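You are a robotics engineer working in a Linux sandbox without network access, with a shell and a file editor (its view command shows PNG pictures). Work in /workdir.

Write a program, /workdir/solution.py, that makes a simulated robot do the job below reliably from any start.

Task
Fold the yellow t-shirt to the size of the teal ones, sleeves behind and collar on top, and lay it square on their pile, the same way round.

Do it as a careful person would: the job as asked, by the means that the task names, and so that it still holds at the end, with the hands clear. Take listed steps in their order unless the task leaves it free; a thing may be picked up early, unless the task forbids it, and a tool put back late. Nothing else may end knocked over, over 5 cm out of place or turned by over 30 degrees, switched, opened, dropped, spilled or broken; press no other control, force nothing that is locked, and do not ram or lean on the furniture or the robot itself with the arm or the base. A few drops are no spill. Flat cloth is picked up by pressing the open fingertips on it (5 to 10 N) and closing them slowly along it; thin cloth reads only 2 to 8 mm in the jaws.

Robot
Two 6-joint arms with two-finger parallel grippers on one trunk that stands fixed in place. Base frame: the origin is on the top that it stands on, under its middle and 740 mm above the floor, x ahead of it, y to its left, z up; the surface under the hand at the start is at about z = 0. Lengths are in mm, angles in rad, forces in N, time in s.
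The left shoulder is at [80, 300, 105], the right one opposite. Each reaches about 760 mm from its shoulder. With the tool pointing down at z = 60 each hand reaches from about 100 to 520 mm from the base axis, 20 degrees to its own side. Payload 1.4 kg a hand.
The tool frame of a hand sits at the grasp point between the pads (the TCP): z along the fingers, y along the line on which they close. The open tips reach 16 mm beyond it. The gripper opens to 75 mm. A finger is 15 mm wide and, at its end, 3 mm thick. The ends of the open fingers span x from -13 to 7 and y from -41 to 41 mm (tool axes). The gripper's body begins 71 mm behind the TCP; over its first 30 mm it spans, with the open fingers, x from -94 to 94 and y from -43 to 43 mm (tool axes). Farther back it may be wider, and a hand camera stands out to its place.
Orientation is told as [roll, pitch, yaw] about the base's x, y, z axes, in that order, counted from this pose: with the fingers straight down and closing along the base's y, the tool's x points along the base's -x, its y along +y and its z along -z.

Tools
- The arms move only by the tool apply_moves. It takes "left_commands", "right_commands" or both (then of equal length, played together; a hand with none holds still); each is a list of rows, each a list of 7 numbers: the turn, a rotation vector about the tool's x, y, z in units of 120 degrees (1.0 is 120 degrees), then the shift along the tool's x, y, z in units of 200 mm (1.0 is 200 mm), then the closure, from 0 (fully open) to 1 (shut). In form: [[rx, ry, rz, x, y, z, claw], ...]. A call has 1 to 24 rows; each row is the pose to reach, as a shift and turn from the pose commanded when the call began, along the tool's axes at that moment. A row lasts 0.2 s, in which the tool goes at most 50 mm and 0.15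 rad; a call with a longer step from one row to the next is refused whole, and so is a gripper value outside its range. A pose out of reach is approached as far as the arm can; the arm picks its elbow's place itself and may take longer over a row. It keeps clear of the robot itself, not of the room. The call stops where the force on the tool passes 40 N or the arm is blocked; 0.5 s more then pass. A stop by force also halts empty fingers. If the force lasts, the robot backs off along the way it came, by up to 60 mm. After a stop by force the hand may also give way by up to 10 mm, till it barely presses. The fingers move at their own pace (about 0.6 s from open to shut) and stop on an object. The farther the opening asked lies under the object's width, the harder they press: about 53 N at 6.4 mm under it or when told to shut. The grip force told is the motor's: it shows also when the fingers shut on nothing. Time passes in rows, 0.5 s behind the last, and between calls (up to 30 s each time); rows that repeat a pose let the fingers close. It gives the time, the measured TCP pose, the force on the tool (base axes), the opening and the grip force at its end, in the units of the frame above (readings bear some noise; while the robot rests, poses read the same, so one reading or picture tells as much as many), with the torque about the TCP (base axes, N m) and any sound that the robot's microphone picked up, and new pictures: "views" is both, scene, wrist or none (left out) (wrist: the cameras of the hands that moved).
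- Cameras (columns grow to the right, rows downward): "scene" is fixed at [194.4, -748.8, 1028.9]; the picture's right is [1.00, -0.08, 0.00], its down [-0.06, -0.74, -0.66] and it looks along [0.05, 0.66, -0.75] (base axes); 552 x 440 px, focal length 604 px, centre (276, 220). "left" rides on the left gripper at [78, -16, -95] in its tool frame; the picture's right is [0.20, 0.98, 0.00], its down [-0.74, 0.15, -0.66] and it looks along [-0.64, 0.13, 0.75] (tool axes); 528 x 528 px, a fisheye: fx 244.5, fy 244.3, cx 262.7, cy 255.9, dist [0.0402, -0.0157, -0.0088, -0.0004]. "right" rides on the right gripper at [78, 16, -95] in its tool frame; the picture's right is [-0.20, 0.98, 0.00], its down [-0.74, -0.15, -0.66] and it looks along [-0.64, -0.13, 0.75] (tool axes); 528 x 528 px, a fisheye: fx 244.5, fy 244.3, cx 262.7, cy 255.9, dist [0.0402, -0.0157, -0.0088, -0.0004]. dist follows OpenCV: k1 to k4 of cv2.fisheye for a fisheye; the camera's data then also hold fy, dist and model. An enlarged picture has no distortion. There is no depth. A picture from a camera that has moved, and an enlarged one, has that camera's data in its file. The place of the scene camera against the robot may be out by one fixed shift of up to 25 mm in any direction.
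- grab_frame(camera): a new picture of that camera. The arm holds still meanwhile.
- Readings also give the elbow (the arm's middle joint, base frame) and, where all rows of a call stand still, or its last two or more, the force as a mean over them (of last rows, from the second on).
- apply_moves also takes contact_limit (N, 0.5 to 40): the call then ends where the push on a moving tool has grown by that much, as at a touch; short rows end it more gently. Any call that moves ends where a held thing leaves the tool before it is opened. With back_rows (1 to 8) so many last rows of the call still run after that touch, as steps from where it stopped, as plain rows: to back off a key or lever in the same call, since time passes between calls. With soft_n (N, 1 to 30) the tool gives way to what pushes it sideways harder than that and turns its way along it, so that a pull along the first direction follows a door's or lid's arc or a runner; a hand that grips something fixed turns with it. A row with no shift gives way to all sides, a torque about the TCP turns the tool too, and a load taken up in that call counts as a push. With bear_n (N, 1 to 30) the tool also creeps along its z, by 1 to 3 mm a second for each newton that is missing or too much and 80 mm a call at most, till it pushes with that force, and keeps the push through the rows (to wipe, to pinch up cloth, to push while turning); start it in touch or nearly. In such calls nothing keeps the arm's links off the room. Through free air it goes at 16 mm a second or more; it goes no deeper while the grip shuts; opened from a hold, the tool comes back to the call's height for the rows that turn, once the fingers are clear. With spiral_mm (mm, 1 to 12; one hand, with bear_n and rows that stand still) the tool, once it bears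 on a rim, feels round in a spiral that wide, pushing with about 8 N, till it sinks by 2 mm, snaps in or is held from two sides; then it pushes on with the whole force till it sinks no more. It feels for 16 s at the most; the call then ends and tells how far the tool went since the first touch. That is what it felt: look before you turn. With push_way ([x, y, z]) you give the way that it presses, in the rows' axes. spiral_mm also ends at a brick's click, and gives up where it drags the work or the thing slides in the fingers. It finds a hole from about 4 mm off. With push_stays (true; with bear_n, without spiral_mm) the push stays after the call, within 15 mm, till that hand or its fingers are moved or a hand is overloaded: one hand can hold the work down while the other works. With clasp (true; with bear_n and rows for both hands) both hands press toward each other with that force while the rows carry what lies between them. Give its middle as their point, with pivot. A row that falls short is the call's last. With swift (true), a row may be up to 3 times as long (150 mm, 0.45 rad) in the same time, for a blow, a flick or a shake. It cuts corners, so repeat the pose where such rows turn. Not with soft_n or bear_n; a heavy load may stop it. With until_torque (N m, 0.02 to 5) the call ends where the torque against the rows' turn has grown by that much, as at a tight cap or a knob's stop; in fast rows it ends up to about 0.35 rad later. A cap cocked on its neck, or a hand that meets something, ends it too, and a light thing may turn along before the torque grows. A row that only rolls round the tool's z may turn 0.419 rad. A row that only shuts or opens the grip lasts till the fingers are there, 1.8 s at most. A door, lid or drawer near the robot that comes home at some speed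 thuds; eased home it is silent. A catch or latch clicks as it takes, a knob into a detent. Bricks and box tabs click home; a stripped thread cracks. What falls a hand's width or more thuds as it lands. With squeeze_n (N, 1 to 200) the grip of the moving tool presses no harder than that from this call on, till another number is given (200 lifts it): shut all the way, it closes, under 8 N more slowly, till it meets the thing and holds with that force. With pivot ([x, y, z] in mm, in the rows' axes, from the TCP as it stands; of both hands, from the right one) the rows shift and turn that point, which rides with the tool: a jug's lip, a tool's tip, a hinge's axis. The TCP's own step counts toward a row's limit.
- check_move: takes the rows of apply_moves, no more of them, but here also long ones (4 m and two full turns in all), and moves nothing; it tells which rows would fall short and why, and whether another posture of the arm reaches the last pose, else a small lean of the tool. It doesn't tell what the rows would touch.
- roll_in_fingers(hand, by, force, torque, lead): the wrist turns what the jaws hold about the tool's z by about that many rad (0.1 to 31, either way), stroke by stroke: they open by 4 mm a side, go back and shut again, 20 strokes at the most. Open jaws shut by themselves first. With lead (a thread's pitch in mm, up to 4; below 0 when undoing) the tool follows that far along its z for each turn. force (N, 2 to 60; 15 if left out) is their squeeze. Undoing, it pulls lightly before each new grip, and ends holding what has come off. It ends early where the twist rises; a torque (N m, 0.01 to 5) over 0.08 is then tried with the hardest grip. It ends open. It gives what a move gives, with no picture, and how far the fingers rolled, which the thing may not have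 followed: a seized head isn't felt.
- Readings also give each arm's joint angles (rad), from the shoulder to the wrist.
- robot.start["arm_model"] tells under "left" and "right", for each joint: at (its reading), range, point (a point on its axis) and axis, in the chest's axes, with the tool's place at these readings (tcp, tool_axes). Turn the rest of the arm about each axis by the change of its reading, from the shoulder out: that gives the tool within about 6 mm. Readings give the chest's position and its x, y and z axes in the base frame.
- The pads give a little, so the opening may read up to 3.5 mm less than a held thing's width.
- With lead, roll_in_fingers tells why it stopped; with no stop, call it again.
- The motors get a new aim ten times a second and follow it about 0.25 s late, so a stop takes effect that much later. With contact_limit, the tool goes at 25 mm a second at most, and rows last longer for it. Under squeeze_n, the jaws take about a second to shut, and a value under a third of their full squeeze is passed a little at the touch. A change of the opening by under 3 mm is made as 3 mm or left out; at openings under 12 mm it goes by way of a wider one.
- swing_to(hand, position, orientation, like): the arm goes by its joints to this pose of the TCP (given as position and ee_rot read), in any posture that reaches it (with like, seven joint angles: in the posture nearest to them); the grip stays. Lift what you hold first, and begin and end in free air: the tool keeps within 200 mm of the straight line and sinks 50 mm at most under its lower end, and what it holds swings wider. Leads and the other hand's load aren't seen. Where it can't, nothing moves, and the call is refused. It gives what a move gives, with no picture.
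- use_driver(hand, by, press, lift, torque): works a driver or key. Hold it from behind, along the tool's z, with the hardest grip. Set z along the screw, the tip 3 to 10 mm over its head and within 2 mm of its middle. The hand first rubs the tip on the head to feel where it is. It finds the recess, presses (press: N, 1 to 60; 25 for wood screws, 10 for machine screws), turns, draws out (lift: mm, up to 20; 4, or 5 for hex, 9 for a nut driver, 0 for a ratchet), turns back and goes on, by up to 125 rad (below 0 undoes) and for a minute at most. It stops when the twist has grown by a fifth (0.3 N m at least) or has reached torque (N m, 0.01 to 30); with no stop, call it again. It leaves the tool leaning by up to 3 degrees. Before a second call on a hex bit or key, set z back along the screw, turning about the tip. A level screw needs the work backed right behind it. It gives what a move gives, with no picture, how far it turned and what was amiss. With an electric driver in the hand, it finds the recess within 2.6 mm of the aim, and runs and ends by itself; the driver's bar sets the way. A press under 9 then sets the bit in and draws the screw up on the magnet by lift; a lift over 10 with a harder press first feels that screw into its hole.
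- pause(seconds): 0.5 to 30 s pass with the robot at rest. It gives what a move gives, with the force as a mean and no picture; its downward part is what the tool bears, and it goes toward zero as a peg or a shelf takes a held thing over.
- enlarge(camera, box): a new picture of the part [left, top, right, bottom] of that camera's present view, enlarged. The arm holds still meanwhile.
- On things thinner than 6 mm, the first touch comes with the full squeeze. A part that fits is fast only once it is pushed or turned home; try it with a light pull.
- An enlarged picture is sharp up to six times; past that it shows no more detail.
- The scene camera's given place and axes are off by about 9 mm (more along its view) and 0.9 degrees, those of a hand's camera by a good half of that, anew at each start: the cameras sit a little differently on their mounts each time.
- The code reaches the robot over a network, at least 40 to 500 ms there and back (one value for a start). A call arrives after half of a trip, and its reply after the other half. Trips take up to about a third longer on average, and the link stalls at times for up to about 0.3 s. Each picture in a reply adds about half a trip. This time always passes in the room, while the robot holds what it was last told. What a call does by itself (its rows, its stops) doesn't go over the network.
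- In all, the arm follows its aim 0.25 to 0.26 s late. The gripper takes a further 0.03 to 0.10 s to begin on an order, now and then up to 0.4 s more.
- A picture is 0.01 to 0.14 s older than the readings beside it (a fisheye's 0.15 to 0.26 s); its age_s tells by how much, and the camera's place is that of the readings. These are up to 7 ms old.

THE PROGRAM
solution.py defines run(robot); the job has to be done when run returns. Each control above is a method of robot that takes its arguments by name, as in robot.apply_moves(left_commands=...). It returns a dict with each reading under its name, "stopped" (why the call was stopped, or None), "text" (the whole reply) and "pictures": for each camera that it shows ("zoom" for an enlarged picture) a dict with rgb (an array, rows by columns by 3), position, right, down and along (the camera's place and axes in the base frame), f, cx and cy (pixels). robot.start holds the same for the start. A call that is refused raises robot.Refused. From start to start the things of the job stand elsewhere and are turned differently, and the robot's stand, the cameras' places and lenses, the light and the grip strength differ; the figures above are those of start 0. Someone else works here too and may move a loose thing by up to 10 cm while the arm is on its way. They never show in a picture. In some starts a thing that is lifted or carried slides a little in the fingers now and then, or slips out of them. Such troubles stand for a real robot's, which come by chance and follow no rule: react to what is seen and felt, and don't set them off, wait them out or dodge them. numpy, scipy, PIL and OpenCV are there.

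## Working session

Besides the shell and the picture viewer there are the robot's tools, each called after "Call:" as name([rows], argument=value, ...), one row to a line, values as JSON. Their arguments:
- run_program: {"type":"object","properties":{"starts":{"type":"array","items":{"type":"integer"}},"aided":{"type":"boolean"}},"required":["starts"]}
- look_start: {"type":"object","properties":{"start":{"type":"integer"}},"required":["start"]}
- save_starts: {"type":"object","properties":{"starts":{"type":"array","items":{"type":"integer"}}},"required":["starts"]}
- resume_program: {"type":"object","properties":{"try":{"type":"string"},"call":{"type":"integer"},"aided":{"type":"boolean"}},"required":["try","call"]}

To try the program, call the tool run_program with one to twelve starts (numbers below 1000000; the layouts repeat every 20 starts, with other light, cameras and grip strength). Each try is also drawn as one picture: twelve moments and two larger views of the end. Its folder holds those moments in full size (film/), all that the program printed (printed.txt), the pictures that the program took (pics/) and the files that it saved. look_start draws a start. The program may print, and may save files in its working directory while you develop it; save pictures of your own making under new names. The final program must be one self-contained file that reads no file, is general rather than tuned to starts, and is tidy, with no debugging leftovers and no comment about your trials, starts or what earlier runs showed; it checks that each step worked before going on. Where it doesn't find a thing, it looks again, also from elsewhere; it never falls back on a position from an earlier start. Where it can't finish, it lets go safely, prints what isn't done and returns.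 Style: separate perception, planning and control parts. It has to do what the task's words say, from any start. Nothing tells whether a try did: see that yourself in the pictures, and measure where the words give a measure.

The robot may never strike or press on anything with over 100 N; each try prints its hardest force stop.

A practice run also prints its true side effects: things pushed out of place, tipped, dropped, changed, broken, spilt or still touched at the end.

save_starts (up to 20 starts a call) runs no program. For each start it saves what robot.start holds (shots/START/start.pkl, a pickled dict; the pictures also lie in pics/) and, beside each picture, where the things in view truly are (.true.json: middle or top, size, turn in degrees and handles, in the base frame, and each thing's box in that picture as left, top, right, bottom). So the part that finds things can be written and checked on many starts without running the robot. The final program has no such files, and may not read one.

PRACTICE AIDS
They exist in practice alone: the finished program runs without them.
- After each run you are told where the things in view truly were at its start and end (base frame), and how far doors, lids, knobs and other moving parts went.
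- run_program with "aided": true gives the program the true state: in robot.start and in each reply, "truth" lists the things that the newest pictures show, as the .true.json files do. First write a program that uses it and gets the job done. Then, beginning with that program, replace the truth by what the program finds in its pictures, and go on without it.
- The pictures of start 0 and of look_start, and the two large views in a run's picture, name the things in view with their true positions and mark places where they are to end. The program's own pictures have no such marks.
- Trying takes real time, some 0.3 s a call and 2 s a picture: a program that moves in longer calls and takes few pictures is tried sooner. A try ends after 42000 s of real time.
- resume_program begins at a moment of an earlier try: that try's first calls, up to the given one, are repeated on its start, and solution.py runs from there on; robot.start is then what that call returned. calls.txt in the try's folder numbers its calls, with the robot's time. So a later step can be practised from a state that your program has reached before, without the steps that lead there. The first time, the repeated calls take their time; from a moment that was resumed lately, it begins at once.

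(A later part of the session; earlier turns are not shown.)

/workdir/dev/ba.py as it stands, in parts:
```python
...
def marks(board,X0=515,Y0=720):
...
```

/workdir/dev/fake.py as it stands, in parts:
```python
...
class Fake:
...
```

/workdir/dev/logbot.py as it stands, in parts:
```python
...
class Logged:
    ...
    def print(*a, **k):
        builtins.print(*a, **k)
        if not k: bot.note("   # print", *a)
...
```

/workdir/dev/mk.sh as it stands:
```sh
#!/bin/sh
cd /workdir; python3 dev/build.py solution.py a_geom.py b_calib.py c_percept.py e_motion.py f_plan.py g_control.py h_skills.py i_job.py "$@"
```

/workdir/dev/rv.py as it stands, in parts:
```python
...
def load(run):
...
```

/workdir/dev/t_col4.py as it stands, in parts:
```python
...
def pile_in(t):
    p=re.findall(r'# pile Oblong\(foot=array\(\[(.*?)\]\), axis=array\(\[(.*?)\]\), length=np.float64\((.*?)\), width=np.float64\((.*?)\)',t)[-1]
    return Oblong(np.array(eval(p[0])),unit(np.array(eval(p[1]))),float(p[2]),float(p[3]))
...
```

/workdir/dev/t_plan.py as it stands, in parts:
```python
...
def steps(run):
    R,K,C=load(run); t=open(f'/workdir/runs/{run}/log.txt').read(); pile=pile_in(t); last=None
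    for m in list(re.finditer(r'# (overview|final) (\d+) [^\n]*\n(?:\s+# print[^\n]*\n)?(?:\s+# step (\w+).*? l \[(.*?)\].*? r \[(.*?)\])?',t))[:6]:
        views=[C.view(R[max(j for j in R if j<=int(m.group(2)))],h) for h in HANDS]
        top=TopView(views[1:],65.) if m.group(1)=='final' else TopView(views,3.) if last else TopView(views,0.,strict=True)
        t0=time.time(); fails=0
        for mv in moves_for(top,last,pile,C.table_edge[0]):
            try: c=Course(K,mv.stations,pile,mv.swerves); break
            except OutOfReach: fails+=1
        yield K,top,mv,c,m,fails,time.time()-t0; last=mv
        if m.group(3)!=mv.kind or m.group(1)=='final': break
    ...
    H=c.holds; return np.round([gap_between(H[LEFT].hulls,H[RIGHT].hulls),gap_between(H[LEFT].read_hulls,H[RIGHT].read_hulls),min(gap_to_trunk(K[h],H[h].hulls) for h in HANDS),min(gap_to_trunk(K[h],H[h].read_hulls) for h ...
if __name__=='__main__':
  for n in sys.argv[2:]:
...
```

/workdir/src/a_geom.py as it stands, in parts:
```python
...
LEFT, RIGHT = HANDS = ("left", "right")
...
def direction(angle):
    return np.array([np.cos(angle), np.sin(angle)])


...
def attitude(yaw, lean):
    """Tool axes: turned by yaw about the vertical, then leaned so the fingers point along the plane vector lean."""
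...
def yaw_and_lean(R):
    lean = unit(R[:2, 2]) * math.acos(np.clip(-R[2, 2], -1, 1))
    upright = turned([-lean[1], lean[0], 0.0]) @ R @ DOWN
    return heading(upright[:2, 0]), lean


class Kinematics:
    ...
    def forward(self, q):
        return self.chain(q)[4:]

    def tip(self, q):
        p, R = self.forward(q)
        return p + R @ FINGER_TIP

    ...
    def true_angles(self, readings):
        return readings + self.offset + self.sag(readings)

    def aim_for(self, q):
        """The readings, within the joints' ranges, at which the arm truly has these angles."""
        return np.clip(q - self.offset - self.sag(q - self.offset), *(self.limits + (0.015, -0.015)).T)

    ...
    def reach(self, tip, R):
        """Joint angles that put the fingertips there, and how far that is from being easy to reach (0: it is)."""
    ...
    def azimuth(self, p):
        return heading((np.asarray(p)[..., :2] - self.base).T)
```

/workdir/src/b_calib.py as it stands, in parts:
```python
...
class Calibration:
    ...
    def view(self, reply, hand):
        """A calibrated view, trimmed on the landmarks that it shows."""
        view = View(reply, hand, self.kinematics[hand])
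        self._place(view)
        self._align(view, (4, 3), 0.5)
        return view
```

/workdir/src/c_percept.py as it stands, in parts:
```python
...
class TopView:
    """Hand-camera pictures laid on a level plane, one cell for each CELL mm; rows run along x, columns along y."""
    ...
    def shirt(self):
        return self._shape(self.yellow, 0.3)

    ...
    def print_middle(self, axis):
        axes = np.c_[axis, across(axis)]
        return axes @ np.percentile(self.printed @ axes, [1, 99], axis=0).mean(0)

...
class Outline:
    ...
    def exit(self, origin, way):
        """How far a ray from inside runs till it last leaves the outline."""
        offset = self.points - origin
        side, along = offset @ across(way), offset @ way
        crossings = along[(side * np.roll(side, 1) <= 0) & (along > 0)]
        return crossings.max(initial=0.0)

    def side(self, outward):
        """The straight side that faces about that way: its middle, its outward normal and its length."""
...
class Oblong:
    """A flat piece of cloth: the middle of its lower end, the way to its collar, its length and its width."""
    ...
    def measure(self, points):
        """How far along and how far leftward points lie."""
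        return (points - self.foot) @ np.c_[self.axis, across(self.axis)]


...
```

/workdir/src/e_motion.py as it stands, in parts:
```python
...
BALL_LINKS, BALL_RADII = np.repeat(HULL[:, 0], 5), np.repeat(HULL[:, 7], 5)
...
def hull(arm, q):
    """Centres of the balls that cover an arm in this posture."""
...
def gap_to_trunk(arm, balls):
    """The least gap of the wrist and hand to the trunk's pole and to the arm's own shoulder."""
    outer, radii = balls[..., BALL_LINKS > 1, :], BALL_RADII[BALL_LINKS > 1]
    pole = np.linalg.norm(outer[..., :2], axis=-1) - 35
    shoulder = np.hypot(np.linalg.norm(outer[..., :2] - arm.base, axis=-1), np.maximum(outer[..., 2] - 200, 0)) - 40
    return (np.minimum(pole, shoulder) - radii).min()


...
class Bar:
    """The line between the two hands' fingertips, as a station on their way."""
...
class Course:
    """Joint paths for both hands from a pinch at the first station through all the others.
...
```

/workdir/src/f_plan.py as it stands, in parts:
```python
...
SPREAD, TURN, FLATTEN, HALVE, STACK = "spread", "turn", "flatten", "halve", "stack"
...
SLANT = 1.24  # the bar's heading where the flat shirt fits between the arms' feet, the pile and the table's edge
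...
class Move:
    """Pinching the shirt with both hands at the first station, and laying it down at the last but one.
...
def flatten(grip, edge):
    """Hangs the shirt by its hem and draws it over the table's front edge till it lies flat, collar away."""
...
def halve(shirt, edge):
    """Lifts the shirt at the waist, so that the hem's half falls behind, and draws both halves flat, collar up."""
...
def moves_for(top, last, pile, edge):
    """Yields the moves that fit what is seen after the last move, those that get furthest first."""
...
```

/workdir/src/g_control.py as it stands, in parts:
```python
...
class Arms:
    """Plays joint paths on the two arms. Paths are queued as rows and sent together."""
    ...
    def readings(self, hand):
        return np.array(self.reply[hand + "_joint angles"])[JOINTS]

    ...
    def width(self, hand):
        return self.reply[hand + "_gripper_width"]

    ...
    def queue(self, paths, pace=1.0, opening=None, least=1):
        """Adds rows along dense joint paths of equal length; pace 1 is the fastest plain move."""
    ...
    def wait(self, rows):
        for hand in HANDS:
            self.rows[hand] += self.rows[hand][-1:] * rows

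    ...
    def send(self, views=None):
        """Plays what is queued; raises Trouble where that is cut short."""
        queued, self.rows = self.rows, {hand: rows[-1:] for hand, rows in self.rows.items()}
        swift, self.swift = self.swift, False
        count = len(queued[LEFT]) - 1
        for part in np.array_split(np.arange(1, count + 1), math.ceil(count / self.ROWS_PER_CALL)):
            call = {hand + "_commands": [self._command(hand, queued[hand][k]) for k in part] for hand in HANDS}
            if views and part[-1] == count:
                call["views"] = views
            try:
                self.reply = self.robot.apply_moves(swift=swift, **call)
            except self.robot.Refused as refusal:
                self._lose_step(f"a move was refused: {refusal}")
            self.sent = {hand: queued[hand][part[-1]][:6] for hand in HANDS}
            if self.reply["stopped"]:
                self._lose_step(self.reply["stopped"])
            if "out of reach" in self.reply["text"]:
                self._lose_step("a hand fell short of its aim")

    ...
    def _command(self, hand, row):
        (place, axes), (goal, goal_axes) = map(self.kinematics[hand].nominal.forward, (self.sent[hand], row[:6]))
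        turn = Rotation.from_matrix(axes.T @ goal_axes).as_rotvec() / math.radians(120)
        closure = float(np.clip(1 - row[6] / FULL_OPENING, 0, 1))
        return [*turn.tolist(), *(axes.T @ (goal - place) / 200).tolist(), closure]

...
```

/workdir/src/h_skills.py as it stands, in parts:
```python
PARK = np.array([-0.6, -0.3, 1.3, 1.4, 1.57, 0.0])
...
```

View /tmp/v.png

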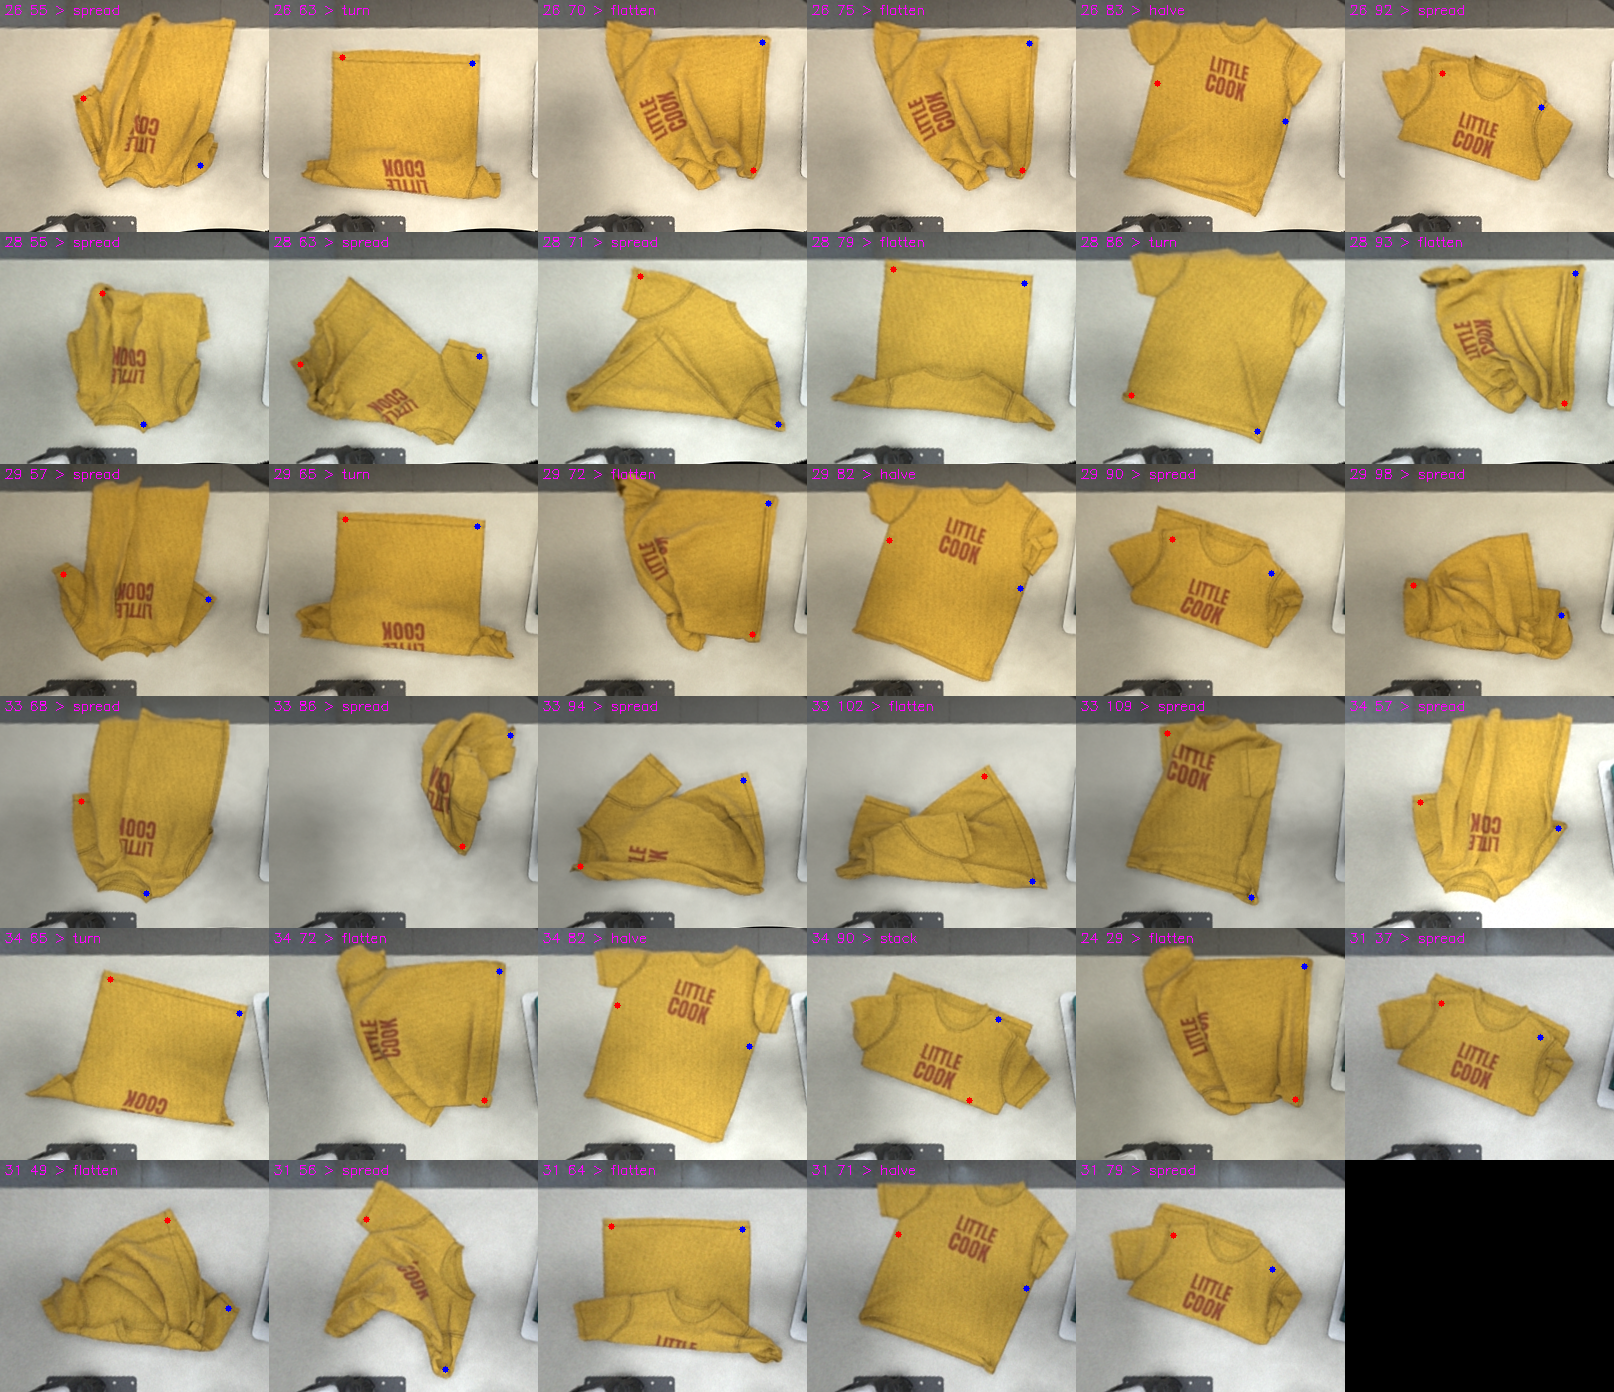

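```bash
cd /workdir/dev; cat > t_halves.py <<'E'
from rv import *
import re
ims=[];L=[]
for d in sorted(sum([glob.glob(f'/workdir/runs/{b}_start*') for b in sys.argv[1:]],[])):
    r=os.path.basename(d); t=open(d+'/log.txt').read(); R=None
    for m in re.finditer(r'# step halve[^\n]*?l (\[.*?\]) swerve (\S+) r (\[.*?\]) swerve (\S+)\n(.*?)# overview (\d+) ([^\n]*)',t,re.S):
        if R is None: R,K,C=load(r)
        at=re.findall(r'l tip \[(.*?)\] err \[(.*?)\] w (\S+) r tip \[(.*?)\] err \[(.*?)\] w (\S+)',m.group(5))
        k=max(j for j in R if j<=int(m.group(6))); top=TopView([C.view(R[k],h) for h in HANDS],3.)
        mid,out,w=top.shirt.side(-direction(SLANT-math.pi/2)); hf=Oblong(mid,-out,0,w); al,lw=hf.measure(top.print_middle(hf.axis)); hf.foot=hf.at(0,lw)
        P=hf.measure(top.shirt.points); hem=P[P[:,0]>al+160-14]
        fl=re.findall(r'# step flatten[^\n]*?swerve (\S+) r .*? swerve (\S+)',t[:m.start()])[-1]
        A=lambda s:np.array(list(map(float,s.split())))
        print(r[2:],k,'BAD' if 'None' in m.group(7) else 'ok ',f'fl {fl[0]},{fl[1]} sw {m.group(2)},{m.group(4)} w',at[1][2],at[1][5],'>',at[3][2],at[3][5],f'span {np.linalg.norm(A(at[2][0])-A(at[2][3])):.0f} fold {w:.0f} off {lw:.0f} len {al+160:.0f} hem {hem[:,1].max():.0f}..{hem[:,1].min():.0f}',[round(top.shirt.exit(hf.at(0,y),hf.axis)) for y in (120,-90,-105,-120)])
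E
python3 t_halves.py 010 011
```

```text
0_start12 31 ok  fl -0.25,0.25 sw 0.30,0.30 w 3.0 2.7 > 2.7 2.4 span 310 fold 318 off 3 len 213 hem 160..-161 [221, 221, 220, 220]
0_start14 31 ok  fl -0.25,0.00 sw -0.00,0.30 w 2.2 4.2 > 2.2 3.9 span 299 fold 310 off -2 len 213 hem 166..-153 [219, 221, 221, 219]
0_start15 38 ok  fl 0.60,-0.30 sw 0.00,0.30 w 4.1 4.2 > 3.7 3.9 span 308 fold 316 off 1 len 217 hem 166..-157 [210, 214, 213, 213]
0_start16 31 ok  fl 0.00,-0.30 sw 0.00,0.30 w 2.5 3.0 > 2.5 2.8 span 309 fold 322 off 1 len 215 hem 157..-162 [217, 220, 220, 219]
0_start17 38 ok  fl 0.30,-0.30 sw -0.00,-0.30 w 3.4 2.7 > 3.4 2.7 span 308 fold 314 off 1 len 215 hem 165..-152 [208, 214, 214, 214]
0_start18 31 ok  fl -0.25,-0.30 sw 0.00,0.00 w 4.4 2.5 > 4.4 2.5 span 305 fold 312 off 4 len 213 hem 155..-164 [223, 219, 219, 219]
0_start19 38 ok  fl 0.30,-0.30 sw 0.00,0.00 w 3.0 3.0 > 3.0 3.0 span 305 fold 316 off 5 len 214 hem 161..-157 [214, 219, 219, 218]
0_start20 31 ok  fl 0.00,0.00 sw 0.30,0.30 w 3.4 2.7 > 3.0 2.7 span 304 fold 316 off 3 len 218 hem 156..-160 [216, 212, 211, 210]
0_start22 31 ok  fl -0.25,0.25 sw 0.00,0.00 w 3.9 2.4 > 3.9 2.1 span 308 fold 312 off 1 len 212 hem 154..-165 [222, 220, 218, 217]
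0_start23 38 ok  fl 0.30,-0.30 sw -0.00,0.00 w 2.3 3.0 > 2.3 3.0 span 309 fold 314 off 2 len 215 hem 163..-157 [210, 213, 212, 213]
1_start24 45 ok  fl 0.30,0.25 sw 0.30,0.00 w 2.8 2.8 > 2.8 2.8 span 307 fold 316 off 5 len 212 hem 161..-162 [212, 214, 214, 214]
1_start25 37 BAD fl 0.00,0.00 sw 0.00,0.30 w 2.5 3.0 > 2.4 2.8 span 307 fold 320 off 4 len 216 hem 159..-102 [220, 219, 197, 186]
1_start26 37 ok  fl -0.25,0.00 sw 0.00,0.00 w 4.0 2.9 > 3.7 2.4 span 304 fold 314 off -3 len 216 hem 166..-157 [213, 219, 219, 218]
1_start26 92 BAD fl 0.60,-0.30 sw 0.00,-0.00 w 3.3 3.1 > 3.3 2.6 span 298 fold 314 off 1 len 215 hem 165..-111 [207, 214, 208, 186]
1_start27 43 ok  fl 0.00,-0.00 sw 0.00,0.00 w 2.8 2.1 > 2.8 1.8 span 307 fold 312 off -2 len 216 hem 163..-158 [212, 217, 216, 215]
1_start28 37 ok  fl -0.00,0.25 sw -0.00,0.30 w 3.3 2.6 > 3.3 2.4 span 304 fold 316 off 2 len 216 hem 155..-163 [216, 214, 213, 211]
1_start29 37 ok  fl -0.25,0.00 sw 0.00,0.30 w 2.9 3.2 > 2.8 3.1 span 306 fold 318 off 1 len 215 hem 157..-161 [220, 215, 213, 211]
1_start29 90 BAD fl 0.30,0.25 sw 0.00,0.30 w 2.2 3.0 > 2.0 2.9 span 313 fold 312 off 4 len 211 hem 163..-97 [216, 207, 189, 179]
1_start30 37 BAD fl 0.00,-0.30 sw 0.30,-0.00 w 2.9 4.0 > 2.8 4.0 span 307 fold 314 off 2 len 210 hem 167..-116 [221, 229, 228, 180]
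1_start30 68 ok  fl 0.00,-0.30 sw 0.30,0.00 w 4.5 2.6 > 2.8 2.5 span 305 fold 312 off -2 len 214 hem 166..-156 [217, 219, 219, 218]
1_start31 37 ok  fl 0.30,-0.30 sw 0.00,0.30 w 2.4 3.1 > 2.4 3.1 span 309 fold 314 off 3 len 217 hem 153..-160 [212, 211, 210, 209]
1_start31 79 BAD fl 0.30,-0.30 sw 0.00,0.30 w 3.1 3.7 > 2.7 3.7 span 305 fold 314 off -2 len 214 hem 166..-77 [217, 195, 187, 177]
1_start32 37 ok  fl -0.25,0.25 sw 0.30,0.30 w 2.6 2.4 > 2.4 2.4 span 312 fold 316 off 0 len 214 hem 162..-160 [219, 218, 218, 217]
1_start32 72 ok  fl 0.00,-0.30 sw 0.30,0.30 w 2.9 3.5 > 2.9 3.4 span 310 fold 314 off 2 len 216 hem 166..-157 [212, 214, 213, 212]
1_start33 50 ok  fl 0.30,0.25 sw 0.00,0.30 w 2.5 2.9 > 2.5 2.9 span 305 fold 314 off 1 len 213 hem 162..-158 [212, 215, 214, 214]
1_start34 37 ok  fl -0.25,-0.30 sw 0.00,-0.00 w 2.8 2.5 > 2.6 2.3 span 305 fold 314 off -1 len 214 hem 159..-162 [222, 221, 220, 219]
1_start34 90 ok  fl 0.30,0.25 sw -0.00,0.00 w 2.5 2.9 > 2.4 2.8 span 306 fold 312 off 1 len 215 hem 158..-163 [211, 212, 212, 211]
1_start35 59 BAD fl 0.00,-0.30 sw -0.00,0.30 w 3.1 2.7 > 3.1 2.7 span 307 fold 318 off 1 len 220 hem 161..-77 [207, 201, 194, 188]
```

```bash
cd /workdir/dev; grep -E "^(30|31|32|33|37|38|39|44|45|46) |# step" ../runs/011_start35/log.txt | sed -n '3,14p' | sed -E 's/real [0-9/]+ //; s/apply_moves //; s/w[0-9.]+ g[0-9.]+//g' | cut -c1-420; echo; grep -E "^(5[6-9]|6[01]) " ../runs/011_start25/log.txt | sed -E 's/real [0-9/]+ //; s/apply_moves //; s/ g[0-9.]+//g' | cut -c1-330; grep -A4 "# step flatten" ../runs/011_start25/log.txt | sed -n '7,11p' | grep "#" | cut -c1-150; echo; grep -E "^(7[6-9]|80) " ../runs/011_start33/log.txt | sed -E 's/real [0-9/]+ //; s/apply_moves //; s/ g[0-9.]+//g' | cut -c1-300; sed -n 1,60p t_col3.py
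```

```text
30 rows 23 t=93.9 | l [195.3, 26.6, 153.9] F[0.0, -0.9, 0.9]  | r [476.0, 0.1, 155.1] F[5.1, 4.1, 1.4]    
31 check_move rows 21 t=None   every row is in reach
   # step flatten cost 2.0 gap 33/33 l [198.  22.] swerve 0.00 r [480.  -6.] swerve -0.30
32 rows 4 t=94.9 | l [199.0, 22.2, 110.1] F[1.0, -2.4, 3.2]  | r [479.0, -3.6, 127.9] F[-9.6, -9.6, -5.8]    right hand out of reach, approached as far as the arm can: row 1 (row 1: the arm would meet the other arm; short by 16.0 mm and 0.035 rad) | the left forearm leant on something, up to 9 N
33 rows 7 t=97.0 | l [219.4, 22.5, 223.2] F[1.4, -1.0, -0.4]  | r [499.6, -5.5, 240.1] F[10.0, 9.0, 6.6]    
37 rows 23 t=112.0 | l [192.9, 26.6, 154.2] F[0.5, -0.5, 1.3]  | r [477.4, -0.8, 151.7] F[0.7, 0.7, 1.3]    
38 check_move rows 21 t=None   every row is in reach
   # step flatten cost 1.9 gap 34/34 l [197.  23.] swerve 0.00 r [480.  -6.] swerve -0.30
39 rows 4 t=113.0 | l [195.4, 23.2, 112.5] F[0.8, -2.0, 4.5]  | r [479.4, -3.1, 115.4] F[8.0, 6.7, 3.6]    right hand out of reach, approached as far as the arm can: row 1 (row 1: the arm would meet the other arm; short by 4.0 mm and 0.0 rad) | the left forearm leant on something, up to 7 N
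44 rows 23 t=130.0 | l [193.8, 25.9, 153.7] F[-0.2, 1.5, -0.3]  | r [472.9, -3.7, 154.0] F[4.1, 5.8, 2.9]    
45 check_move rows 21 t=None   every row is in reach
   # step flatten cost 1.9 gap 34/28 l [197.  23.] swerve 0.00 r [481.  -5.] swerve -0.30

56 rows 4 t=184.3 | l [433.4, 323.7, 64.9] F[-0.1, 0.8, 1.0] w36.1 | r [410.8, 39.6, 63.6] F[0.7, 0.8, 0.8] w36.0   
57 rows 18 t=189.3 | l [426.0, 325.2, 17.2] F[-3.0, -0.3, 4.9] w6.2 | r [405.8, 42.1, 21.9] F[-2.2, -1.3, 7.7] w2.8   
58 rows 20 t=194.1 | l [542.2, 285.8, 437.7] F[-0.3, 0.4, 0.6] w3.1 | r [517.8, -10.4, 432.4] F[-3.3, -1.1, -2.6] w2.4   
59 rows 22 t=197.0 | l [487.8, 251.6, 215.7] F[-8.4, -2.6, -6.5] w3.1 | r [526.7, 5.3, 402.8] F[-6.1, -4.1, -8.8] w2.5  STOP stopped in row 11 (right hand): the force on the tool passed its limit at 40 N (the readings are from after the stop); the commanded pose is now the measured one stops so far: 1, the hardest at 40 N | stop
60 rows 13 t=200.3 | l [426.9, 362.8, 373.3] F[3.5, 1.7, 5.6] w3.1 | r [404.9, 68.8, 374.5] F[5.1, 6.6, 6.9] w2.5   stops so far: 1, the hardest at 40 N
61 rows 13 t=203.8 | l [222.7, 383.4, 47.0] F[2.2, -4.9, -1.1] w3.1 | r [190.8, 73.1, 58.7] F[0.7, -0.9, 0.5] w2.5   right hand out of reach, approached as far as the arm can: row 13 (row 13: the arm would meet the robot's body; short by 13.0 mm and 0.017 rad) | stops so far: 1, the hardest at 40 N
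   # step flatten cost 0.8 gap 44/35 l [437. 327.] swerve -0.00 r [406.  38.] swerve -0.00
   # at l tip [437. 326.  50.] err [-0. -1.  3.] w 36.1 r tip [408.  37.  49.] err [ 2. -1.  2.] w 36.0
   # at l tip [430. 328.   1.] err [ 1. -3. 15.] w 6.2 r tip [403.  39.   7.] err [ 7. 13. 29.] w 2.8

76 check_move rows 20 t=None   every row is in reach
77 rows 4 t=268.4 | l [335.3, 328.4, 64.1] F[-0.5, -1.0, -0.3] w36.0 | r [123.8, 185.4, 72.2] F[0.1, -6.0, -0.4] w36.0   
78 rows 17 t=273.5 | l [338.7, 330.0, 15.8] F[0.8, 1.0, 6.3] w4.0 | r [125.7, 184.1, 31.4] F[-0.4, -0.3, 9.7] w2.2   
79 rows 17 t=277.9 | l [415.2, 349.4, 372.5] F[-1.0, -3.8, -1.6] w4.0 | r [403.4, -12.6, 380.0] F[6.3, 10.2, 8.9] w2.2   
80 rows 4 t=279.6 | l [476.0, 406.7, 369.8] F[1.7, 1.9, 2.4] w0.0 | r [450.5, -67.9, 375.8] F[3.4, 1.3, 4.0] w2.2  STOP stopped in row 4 (left hand): the held thing left the tool; the commanded pose is now the measured one stopped in row 4 (left hand): the held thing left the tool; the commanded pos
exec(open('t_col2.py').read().split('X=fit(P')[0])
P=np.array([[0,0,0,0,0,0,260,50],
 [1,-65,10,0,-62,5,245,42],
 [2,20,0,-15,75,0,-50,28],[2,73,0,-79,-15,0,-55,30],
 [3,-35,-20,-145,-85,0,-110,12],[3,-95,15,-65,80,-30,-105,10],[3,92,-5,-100,56,-10,-145,10],[3,-5,0,10,-50,0,-85,10],[3,-85,-38,-70,-20,50,-70,10],[3,-5,-45,-60,0,0,0,10],[3,-5,45,-60,0,0,0,10]],float)
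link=P[:,0].astype(int); X0=P[:,1:].copy(); X=X0.copy(); lam=np.tile([.15]*6+[2],len(X))
for _ in range(100):
    c,J=model(X,link,True); use=(free==0)|(c<0); w=use/(1+(c/10)**2)**.25*np.where(c>0,1.5,1)
    X=X-np.linalg.solve((J*w[:,None]).T@(J*w[:,None])+np.diag(lam+2),J.T@(w*w*c)+lam*(X-X0).ravel()).reshape(X.shape)
X=(X/[5,5,5,5,5,5,1]).round()*[5,5,5,5,5,5,1]; c,i,j=model(X,link)
print(np.c_[link,X.round(),np.bincount(np.r_[i[free==0],j[free==0]],minlength=len(X))]); print(np.percentile(c[free==0],[0,1,5,25,50,75,95,99,100]),np.percentile(c[free==1],[0,5,50]))
def balls(h,q):
    F=frames(h,q); loc=X[:,None,0:3]*(1-T)[:,None]+X[:,None,3:6]*T[:,None]
    return np.vstack([F[l][0]+loc[k]@F[l][1].T for k,l in enumerate(link)]),np.repeat(X[:,6],NS)
rows=[];ok=[]
for mv,qq,r,w in body:
    if 'body' in w and r>0:
        b,rad=balls(mv,(qq[r]+qq[r-1])/2); b,rad=b[12:],rad[12:]; d=np.hypot(b[:,0],b[:,1])-rad; k=d.argmin(); e=np.hypot(b[:,0]-60,np.abs(b[:,1])-300)-rad
        rows.append([d[k],*b[k],e.min(),b[e.argmin(),2]])
rows=np.array(rows); print(rows[np.argsort(rows[:,3])].round())
```

```bash
cd /workdir/dev; grep -E "^59 " ../runs/011_start25/log.txt | cut -c330-700; sed -n '59,60p' ../runs/011_start25/calls.txt | cut -c1-300; cat > t_one.py <<'E'
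from t_plan import *
def replan(run,k,last_kind,axis):
    R,K,C=load(run); t=open(f'/workdir/runs/{run}/log.txt').read(); pile=pile_in(t)
    top=TopView([C.view(R[max(j for j in R if j<=k)],h) for h in HANDS],3.)
    last=Move(last_kind,[Bar(np.zeros(2),0,0,0)]*2,axis)
    for mv in moves_for(top,last,pile,C.table_edge[0]):
        try: return K,mv,Course(K,mv.stations,pile,mv.swerves)
        except OutOfReach: pass
def closest(a,b):
    d=np.linalg.norm(a[:,None]-b,axis=2)-BALL_RADII[:,None]-BALL_RADII; i,j=np.unravel_index(d.argmin(),d.shape); return f'{d.min():.0f} rods {i//5}.{i%5} {j//5}.{j%5} at {a[i].round()} {b[j].round()}'
if __name__=='__main__':
    K,mv,c=replan('011_start25',53,SPREAD,direction(math.pi)); print(mv.kind,c.marks)
    for i in range(c.marks[4]-2,c.marks[6]+3,2): print(i,c.paths[RIGHT][i],K[RIGHT].tip(c.paths[RIGHT][i]).round(),yaw_and_lean(K[RIGHT].forward(c.paths[RIGHT][i])[1])[1])
    for run,k in (('011_start35',29),('011_start29',72),('011_start34',72),('011_start25',73),('011_start33',29),('011_start24',29),('011_start26',70)):
        K,mv,c=replan(run,k,TURN,direction(-.15+math.pi/2)); H=c.holds; print(run,mv.kind,'L',H[LEFT].hover,'R',H[RIGHT].hover)
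        for a in (0,.25,.5,.75,1):
            q={h:H[h].high*(1-a)+a*H[h].hover for h in HANDS}
            if run.endswith('35') or a==1: print('   ',a,closest(*[hull(K[h],q[h]) for h in HANDS]),'| read',closest(*[hull(K[h].nominal,K[h].aim_for(q[h])) for h in HANDS]))
E
python3 t_one.py
```

```text
s so far: 1, the hardest at 40 N | stopped in row 11 (right hand): the force on the tool passed its limit at 40 N (the readings are from after the stop); the commanded pose is now the measured one
59 197.0 s apply_moves
60 200.3 s apply_moves
flatten [ 0  2 14 28 35 46 57 67 73 75]
33 [ 0.6   0.38  0.66  0.81  1.4  -1.19] [505.  -8. 449.] [0.93 0.91]
35 [ 0.57  0.45  0.63  0.76  1.4  -1.24] [535.  -8. 440.] [0.97 0.9 ]
37 [ 0.57  0.44  0.71  0.8   1.38 -1.28] [535.  -8. 405.] [0.88 0.84]
39 [ 0.56  0.49  0.66  0.91  1.37 -1.31] [535.  -8. 371.] [0.78 0.78]
41 [ 0.56  0.52  0.67  0.97  1.36 -1.32] [535.  -8. 336.] [0.7  0.73]
43 [ 0.56  0.53  0.75  0.97  1.35 -1.33] [535.  -8. 302.] [0.63 0.68]
45 [ 0.56  0.63  0.64  1.1   1.34 -1.34] [535.  -8. 267.] [0.53 0.62]
47 [ 0.57  0.69  0.57  1.22  1.34 -1.33] [520.  -5. 239.] [0.43 0.56]
49 [ 0.61  0.7   0.59  1.31  1.34 -1.28] [490.  -0. 217.] [0.32 0.51]
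51 [ 0.66  0.71  0.6   1.39  1.35 -1.23] [461.   4. 195.] [0.23 0.45]
53 [ 0.71  0.68  0.7   1.4   1.36 -1.17] [431.   9. 174.] [0.15 0.39]
55 [ 0.76  0.64  0.84  1.37  1.38 -1.11] [401.  14. 152.] [0.09 0.34]
57 [ 0.82  0.59  1.    1.31  1.4  -1.03] [372.  20. 130.] [0.06 0.29]
59 [ 0.9   0.51  1.19  1.18  1.42 -0.93] [340.  29. 114.] [0.07 0.29]
011_start35 flatten L [1.12 0.15 1.91 0.93 1.81 1.  ] R [ 0.72  0.95  0.75  1.42  1.64 -2.02]
    0 40 rods 2.4 1.2 at [216. -41. 354.] [ 317. -102.  373.] | read 33 rods 2.4 1.2 at [228. -38. 354.] [ 317. -104.  375.]
    0.25 43 rods 3.0 0.4 at [224. -45. 307.] [ 216. -166.  286.] | read 36 rods 2.4 1.2 at [229. -41. 332.] [326. -96. 362.]
    0.5 36 rods 3.0 0.4 at [224. -46. 284.] [ 222. -161.  279.] | read 39 rods 3.0 0.4 at [235. -43. 284.] [ 218. -161.  282.]
    0.75 33 rods 3.0 0.4 at [224. -45. 262.] [ 227. -157.  271.] | read 35 rods 3.0 0.4 at [234. -42. 262.] [ 224. -156.  274.]
    1 33 rods 2.4 0.4 at [216. -41. 264.] [ 232. -153.  262.] | read 33 rods 2.4 0.4 at [227. -39. 264.] [ 229. -152.  265.]
011_start29 flatten L [1.17 0.13 1.92 1.03 1.85 1.34] R [ 0.75  0.92  0.84  1.33  1.74 -1.97]
    1 34 rods 2.4 0.4 at [211. -41. 258.] [ 224. -153.  269.] | read 30 rods 2.4 0.4 at [208. -41. 266.] [ 220. -150.  272.]
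011_start34 flatten L [1.16 0.14 1.91 1.03 1.85 1.34] R [ 0.77  0.86  0.91  1.33  1.7  -1.97]
    1 37 rods 2.4 0.4 at [209. -43. 258.] [ 224. -157.  279.] | read 32 rods 2.4 0.4 at [207. -44. 262.] [ 213. -154.  281.]
011_start25 flatten L [1.14 0.13 1.92 1.01 1.85 1.31] R [ 0.75  0.96  0.74  1.4   1.69 -1.97]
    1 37 rods 2.4 0.4 at [210. -36. 258.] [ 226. -151.  261.] | read 28 rods 2.4 0.4 at [214. -37. 258.] [ 224. -144.  264.]
011_start33 flatten L [1.15 0.1  1.96 0.94 1.82 1.03] R [ 0.75  1.02  0.63  1.45  1.69 -2.  ]
    1 33 rods 3.0 0.4 at [219. -33. 239.] [ 235. -145.  248.] | read 22 rods 3.0 0.4 at [216. -38. 244.] [ 231. -138.  251.]
011_start24 flatten L [1.01 0.26 1.8  1.1  1.55 1.24] R [0.62 1.05 0.52 1.26 1.71 0.42]
    1 50 rods 2.4 1.2 at [275. -35. 247.] [ 365. -105.  308.] | read 43 rods 2.4 0.4 at [272. -40. 255.] [ 257. -161.  242.]
011_start26 flatten L [1.03 0.26 1.77 1.11 1.81 1.56] R [ 0.77  0.95  0.76  1.36  1.74 -2.01]
    1 30 rods 2.4 0.4 at [231. -37. 254.] [ 215. -146.  263.] | read 23 rods 2.3 1.2 at [256. -27. 258.] [339. -58. 311.]
```

```bash
cd /workdir/dev; cat t_col2.py | head -70; ls ../runs/*/probe.pkl | tr '\n' ' '
```

```text
from t_col import *
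P=np.array([[0,0,0,0,0,0,264,40],
 [1,-60,0,0,-60,0,245,35],[1,0,-20,0,0,20,0,40],[1,-60,-30,245,-60,30,245,35],
 [2,0,0,0,40,0,-74,35],[2,60,0,-74,0,0,-74,35],
 [3,-44,0,-166,-44,0,-100,35],[3,-70,0,-80,70,0,-80,25],[3,78,16,-95,70,16,-130,25],[3,0,0,5,-20,0,-60,20],[3,-30,-30,-80,-30,30,-80,25],[3,0,-25,0,0,25,0,10]],float)
link=P[:,0].astype(int); NS=6; T=np.linspace(0,1,NS)
O=np.array([[[f[0] for f in e[j]] for j in (0,1)] for e in ev]); Rr=np.array([[[f[1] for f in e[j]] for j in (0,1)] for e in ev]); free=np.array([e[2] for e in ev])
def model(X,link,jac=False):
    loc=X[:,None,0:3]*(1-T)[:,None]+X[:,None,3:6]*T[:,None]
    W=O[:,:,link,None,:]+np.einsum('nacij,csj->nacsi',Rr[:,:,link],loc); W=W.reshape(len(ev),2,-1,3); r=np.repeat(X[:,6],NS)
    a,b=W[:,0],W[:,1]; d=np.sqrt(np.maximum((a*a).sum(-1)[:,:,None]+(b*b).sum(-1)[:,None]-2*a@b.transpose(0,2,1),1e-6))-r[:,None]-r
    k=d.reshape(len(ev),-1).argmin(1); i,j=np.unravel_index(k,d.shape[1:]); n=np.arange(len(ev)); c=d[n,i,j]
    if not jac: return c,i//NS,j//NS
    u=unit(a[n,i]-b[n,j]); J=np.zeros((len(ev),len(X),7))
    for side,idx,s in((0,i,1),(1,j,-1)):
        cap=idx//NS; t=T[idx%NS][:,None]; g=s*np.einsum('ni,nij->nj',u,Rr[n,side,link[cap]])
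        np.add.at(J,(n,cap),np.c_[g*(1-t),g*t,-np.ones(len(n))])
    return c,J.reshape(len(ev),-1)
def fit(X,link,it=40):
    for _ in range(it):
        c,J=model(X,link,True); use=(free==0)|(c<0); w=use/(1+(c/8)**2)**.25
        X=X-np.linalg.solve((J*w[:,None]).T@(J*w[:,None])+2*np.eye(J.shape[1]),J.T@(w*w*c)).reshape(X.shape)
    return X
X=fit(P[:,1:],link,80); c,i,j=model(X,link)
print(np.c_[link,X.round(),np.bincount(np.r_[i[free==0],j[free==0]],minlength=len(X))]); print(np.percentile(c[free==0],[0,1,5,25,50,75,95,99,100]),np.percentile(c[free==1],[0,5,50]))
pickle.dump((X,link),open('/tmp/caps.pkl','wb'))
../runs/007_start0/probe.pkl ../runs/007_start1/probe.pkl ../runs/007_start10/probe.pkl ../runs/007_start2/probe.pkl ../runs/007_start3/probe.pkl ../runs/007_start5/probe.pkl ../runs/007_start8/probe.pkl ../runs/007_start9/probe.pkl 
```

```bash
cd /workdir/dev; cat > e9.py <<'E'


def run(robot):
    import os, re, pickle
    n = int(re.search(r"start(\d+)", os.getcwd()).group(1))
    rng = np.random.default_rng(n)
    A = Arms(robot); K = A.kinematics
    def random_pose(h, lo, hi):
        while True:
            p = rng.uniform(lo, hi); p[1] *= 1 if h == LEFT else -1
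            az = K[h].azimuth(p)
            q, s = K[h].reach(p, attitude(az + rng.uniform(-2, 2), rng.uniform(-0.2, 0.8) * direction(az) + rng.normal(0, 0.25, 2)))
            if s == 0: return q
    def near(a, b):
        d = np.linalg.norm(a[:, None] - b, axis=2) - BALL_RADII[:, None] - BALL_RADII
        i, j = np.unravel_index(d.argmin(), d.shape); return d.min(), i, j
    def go(goals, opening):
        for h, q in goals.items():
            A.queue({h: [K[h].true_angles(x) for x in np.linspace(A.rows[h][-1][:6], q, 17)[1:]]}, 2.4, opening)
        A.wait(1); A.send()
    out = []
    for k in range(5):
        still, mover = HANDS if (k + n) % 2 else HANDS[::-1]
        try:
            go({h: PARK for h in HANDS}, float(rng.choice([0, 36, 60])))
            qs = PARK
            if k < 4:
                qs = random_pose(still, [170, -180, 100], [520, 100, 260]); go({still: qs}, None)
        except Trouble: continue
        S = hull(K[still], A.sent[still])
        for t in range(70):
            want = rng.choice(3, p=[0.45, 0.25, 0.3])
            for _ in range(1500):
                goal = random_pose(mover, [100, -220, -20], [520, 300, 380]) if k < 4 else random_pose(mover, [20, -200, -20], [230, 420, 300])
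                if k == 4: 
                    if gap_to_trunk(K[mover], hull(K[mover], goal)) < 0: break
                    continue
                g, i, j = near(S, hull(K[mover], goal))
                if g < -15 and (want == 2 or (want == 0 and 3 <= i <= 6) or (want == 1 and BALL_LINKS[i] < 2)): break
            else: continue
            line = np.linspace(PARK, goal, 60)
            gaps = np.array([near(S, hull(K[mover], q))[0] if k < 4 else gap_to_trunk(K[mover], hull(K[mover], q)) for q in line])
            a, b = np.argmax(gaps < 90), (np.argmax(gaps < -30) or 59)
            qq = np.vstack([np.linspace(PARK, line[a], 4)[1:3], np.linspace(line[a], line[b], 22)])
            try: text = robot.check_move(**{mover + "_commands": [A._command(mover, np.r_[q, A.rows[mover][-1][6]]) for q in qq]})["text"]
            except robot.Refused as e: text = "refused " + str(e)
            out.append(dict(still=still, qs=A.sent[still], read=A.readings(still), qq=qq, text=text, open={h: A.width(h) for h in HANDS}, body=k == 4))
        pickle.dump(out, open("probe.pkl", "wb"))
    print(len(out))
E
./mk.sh dev/e9.py; cd /workdir; mkdir -p /tmp/fake_start1; cat > /tmp/p.py <<'E'
import sys,os,time; sys.path.insert(0,'/workdir/dev'); import fake, solution as S
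os.chdir('/tmp/fake_start1'); t=time.time(); S.run(fake.Fake(1)); print(time.time()-t)
E
python3 /tmp/p.py
```

```text
313
56.34022545814514
```

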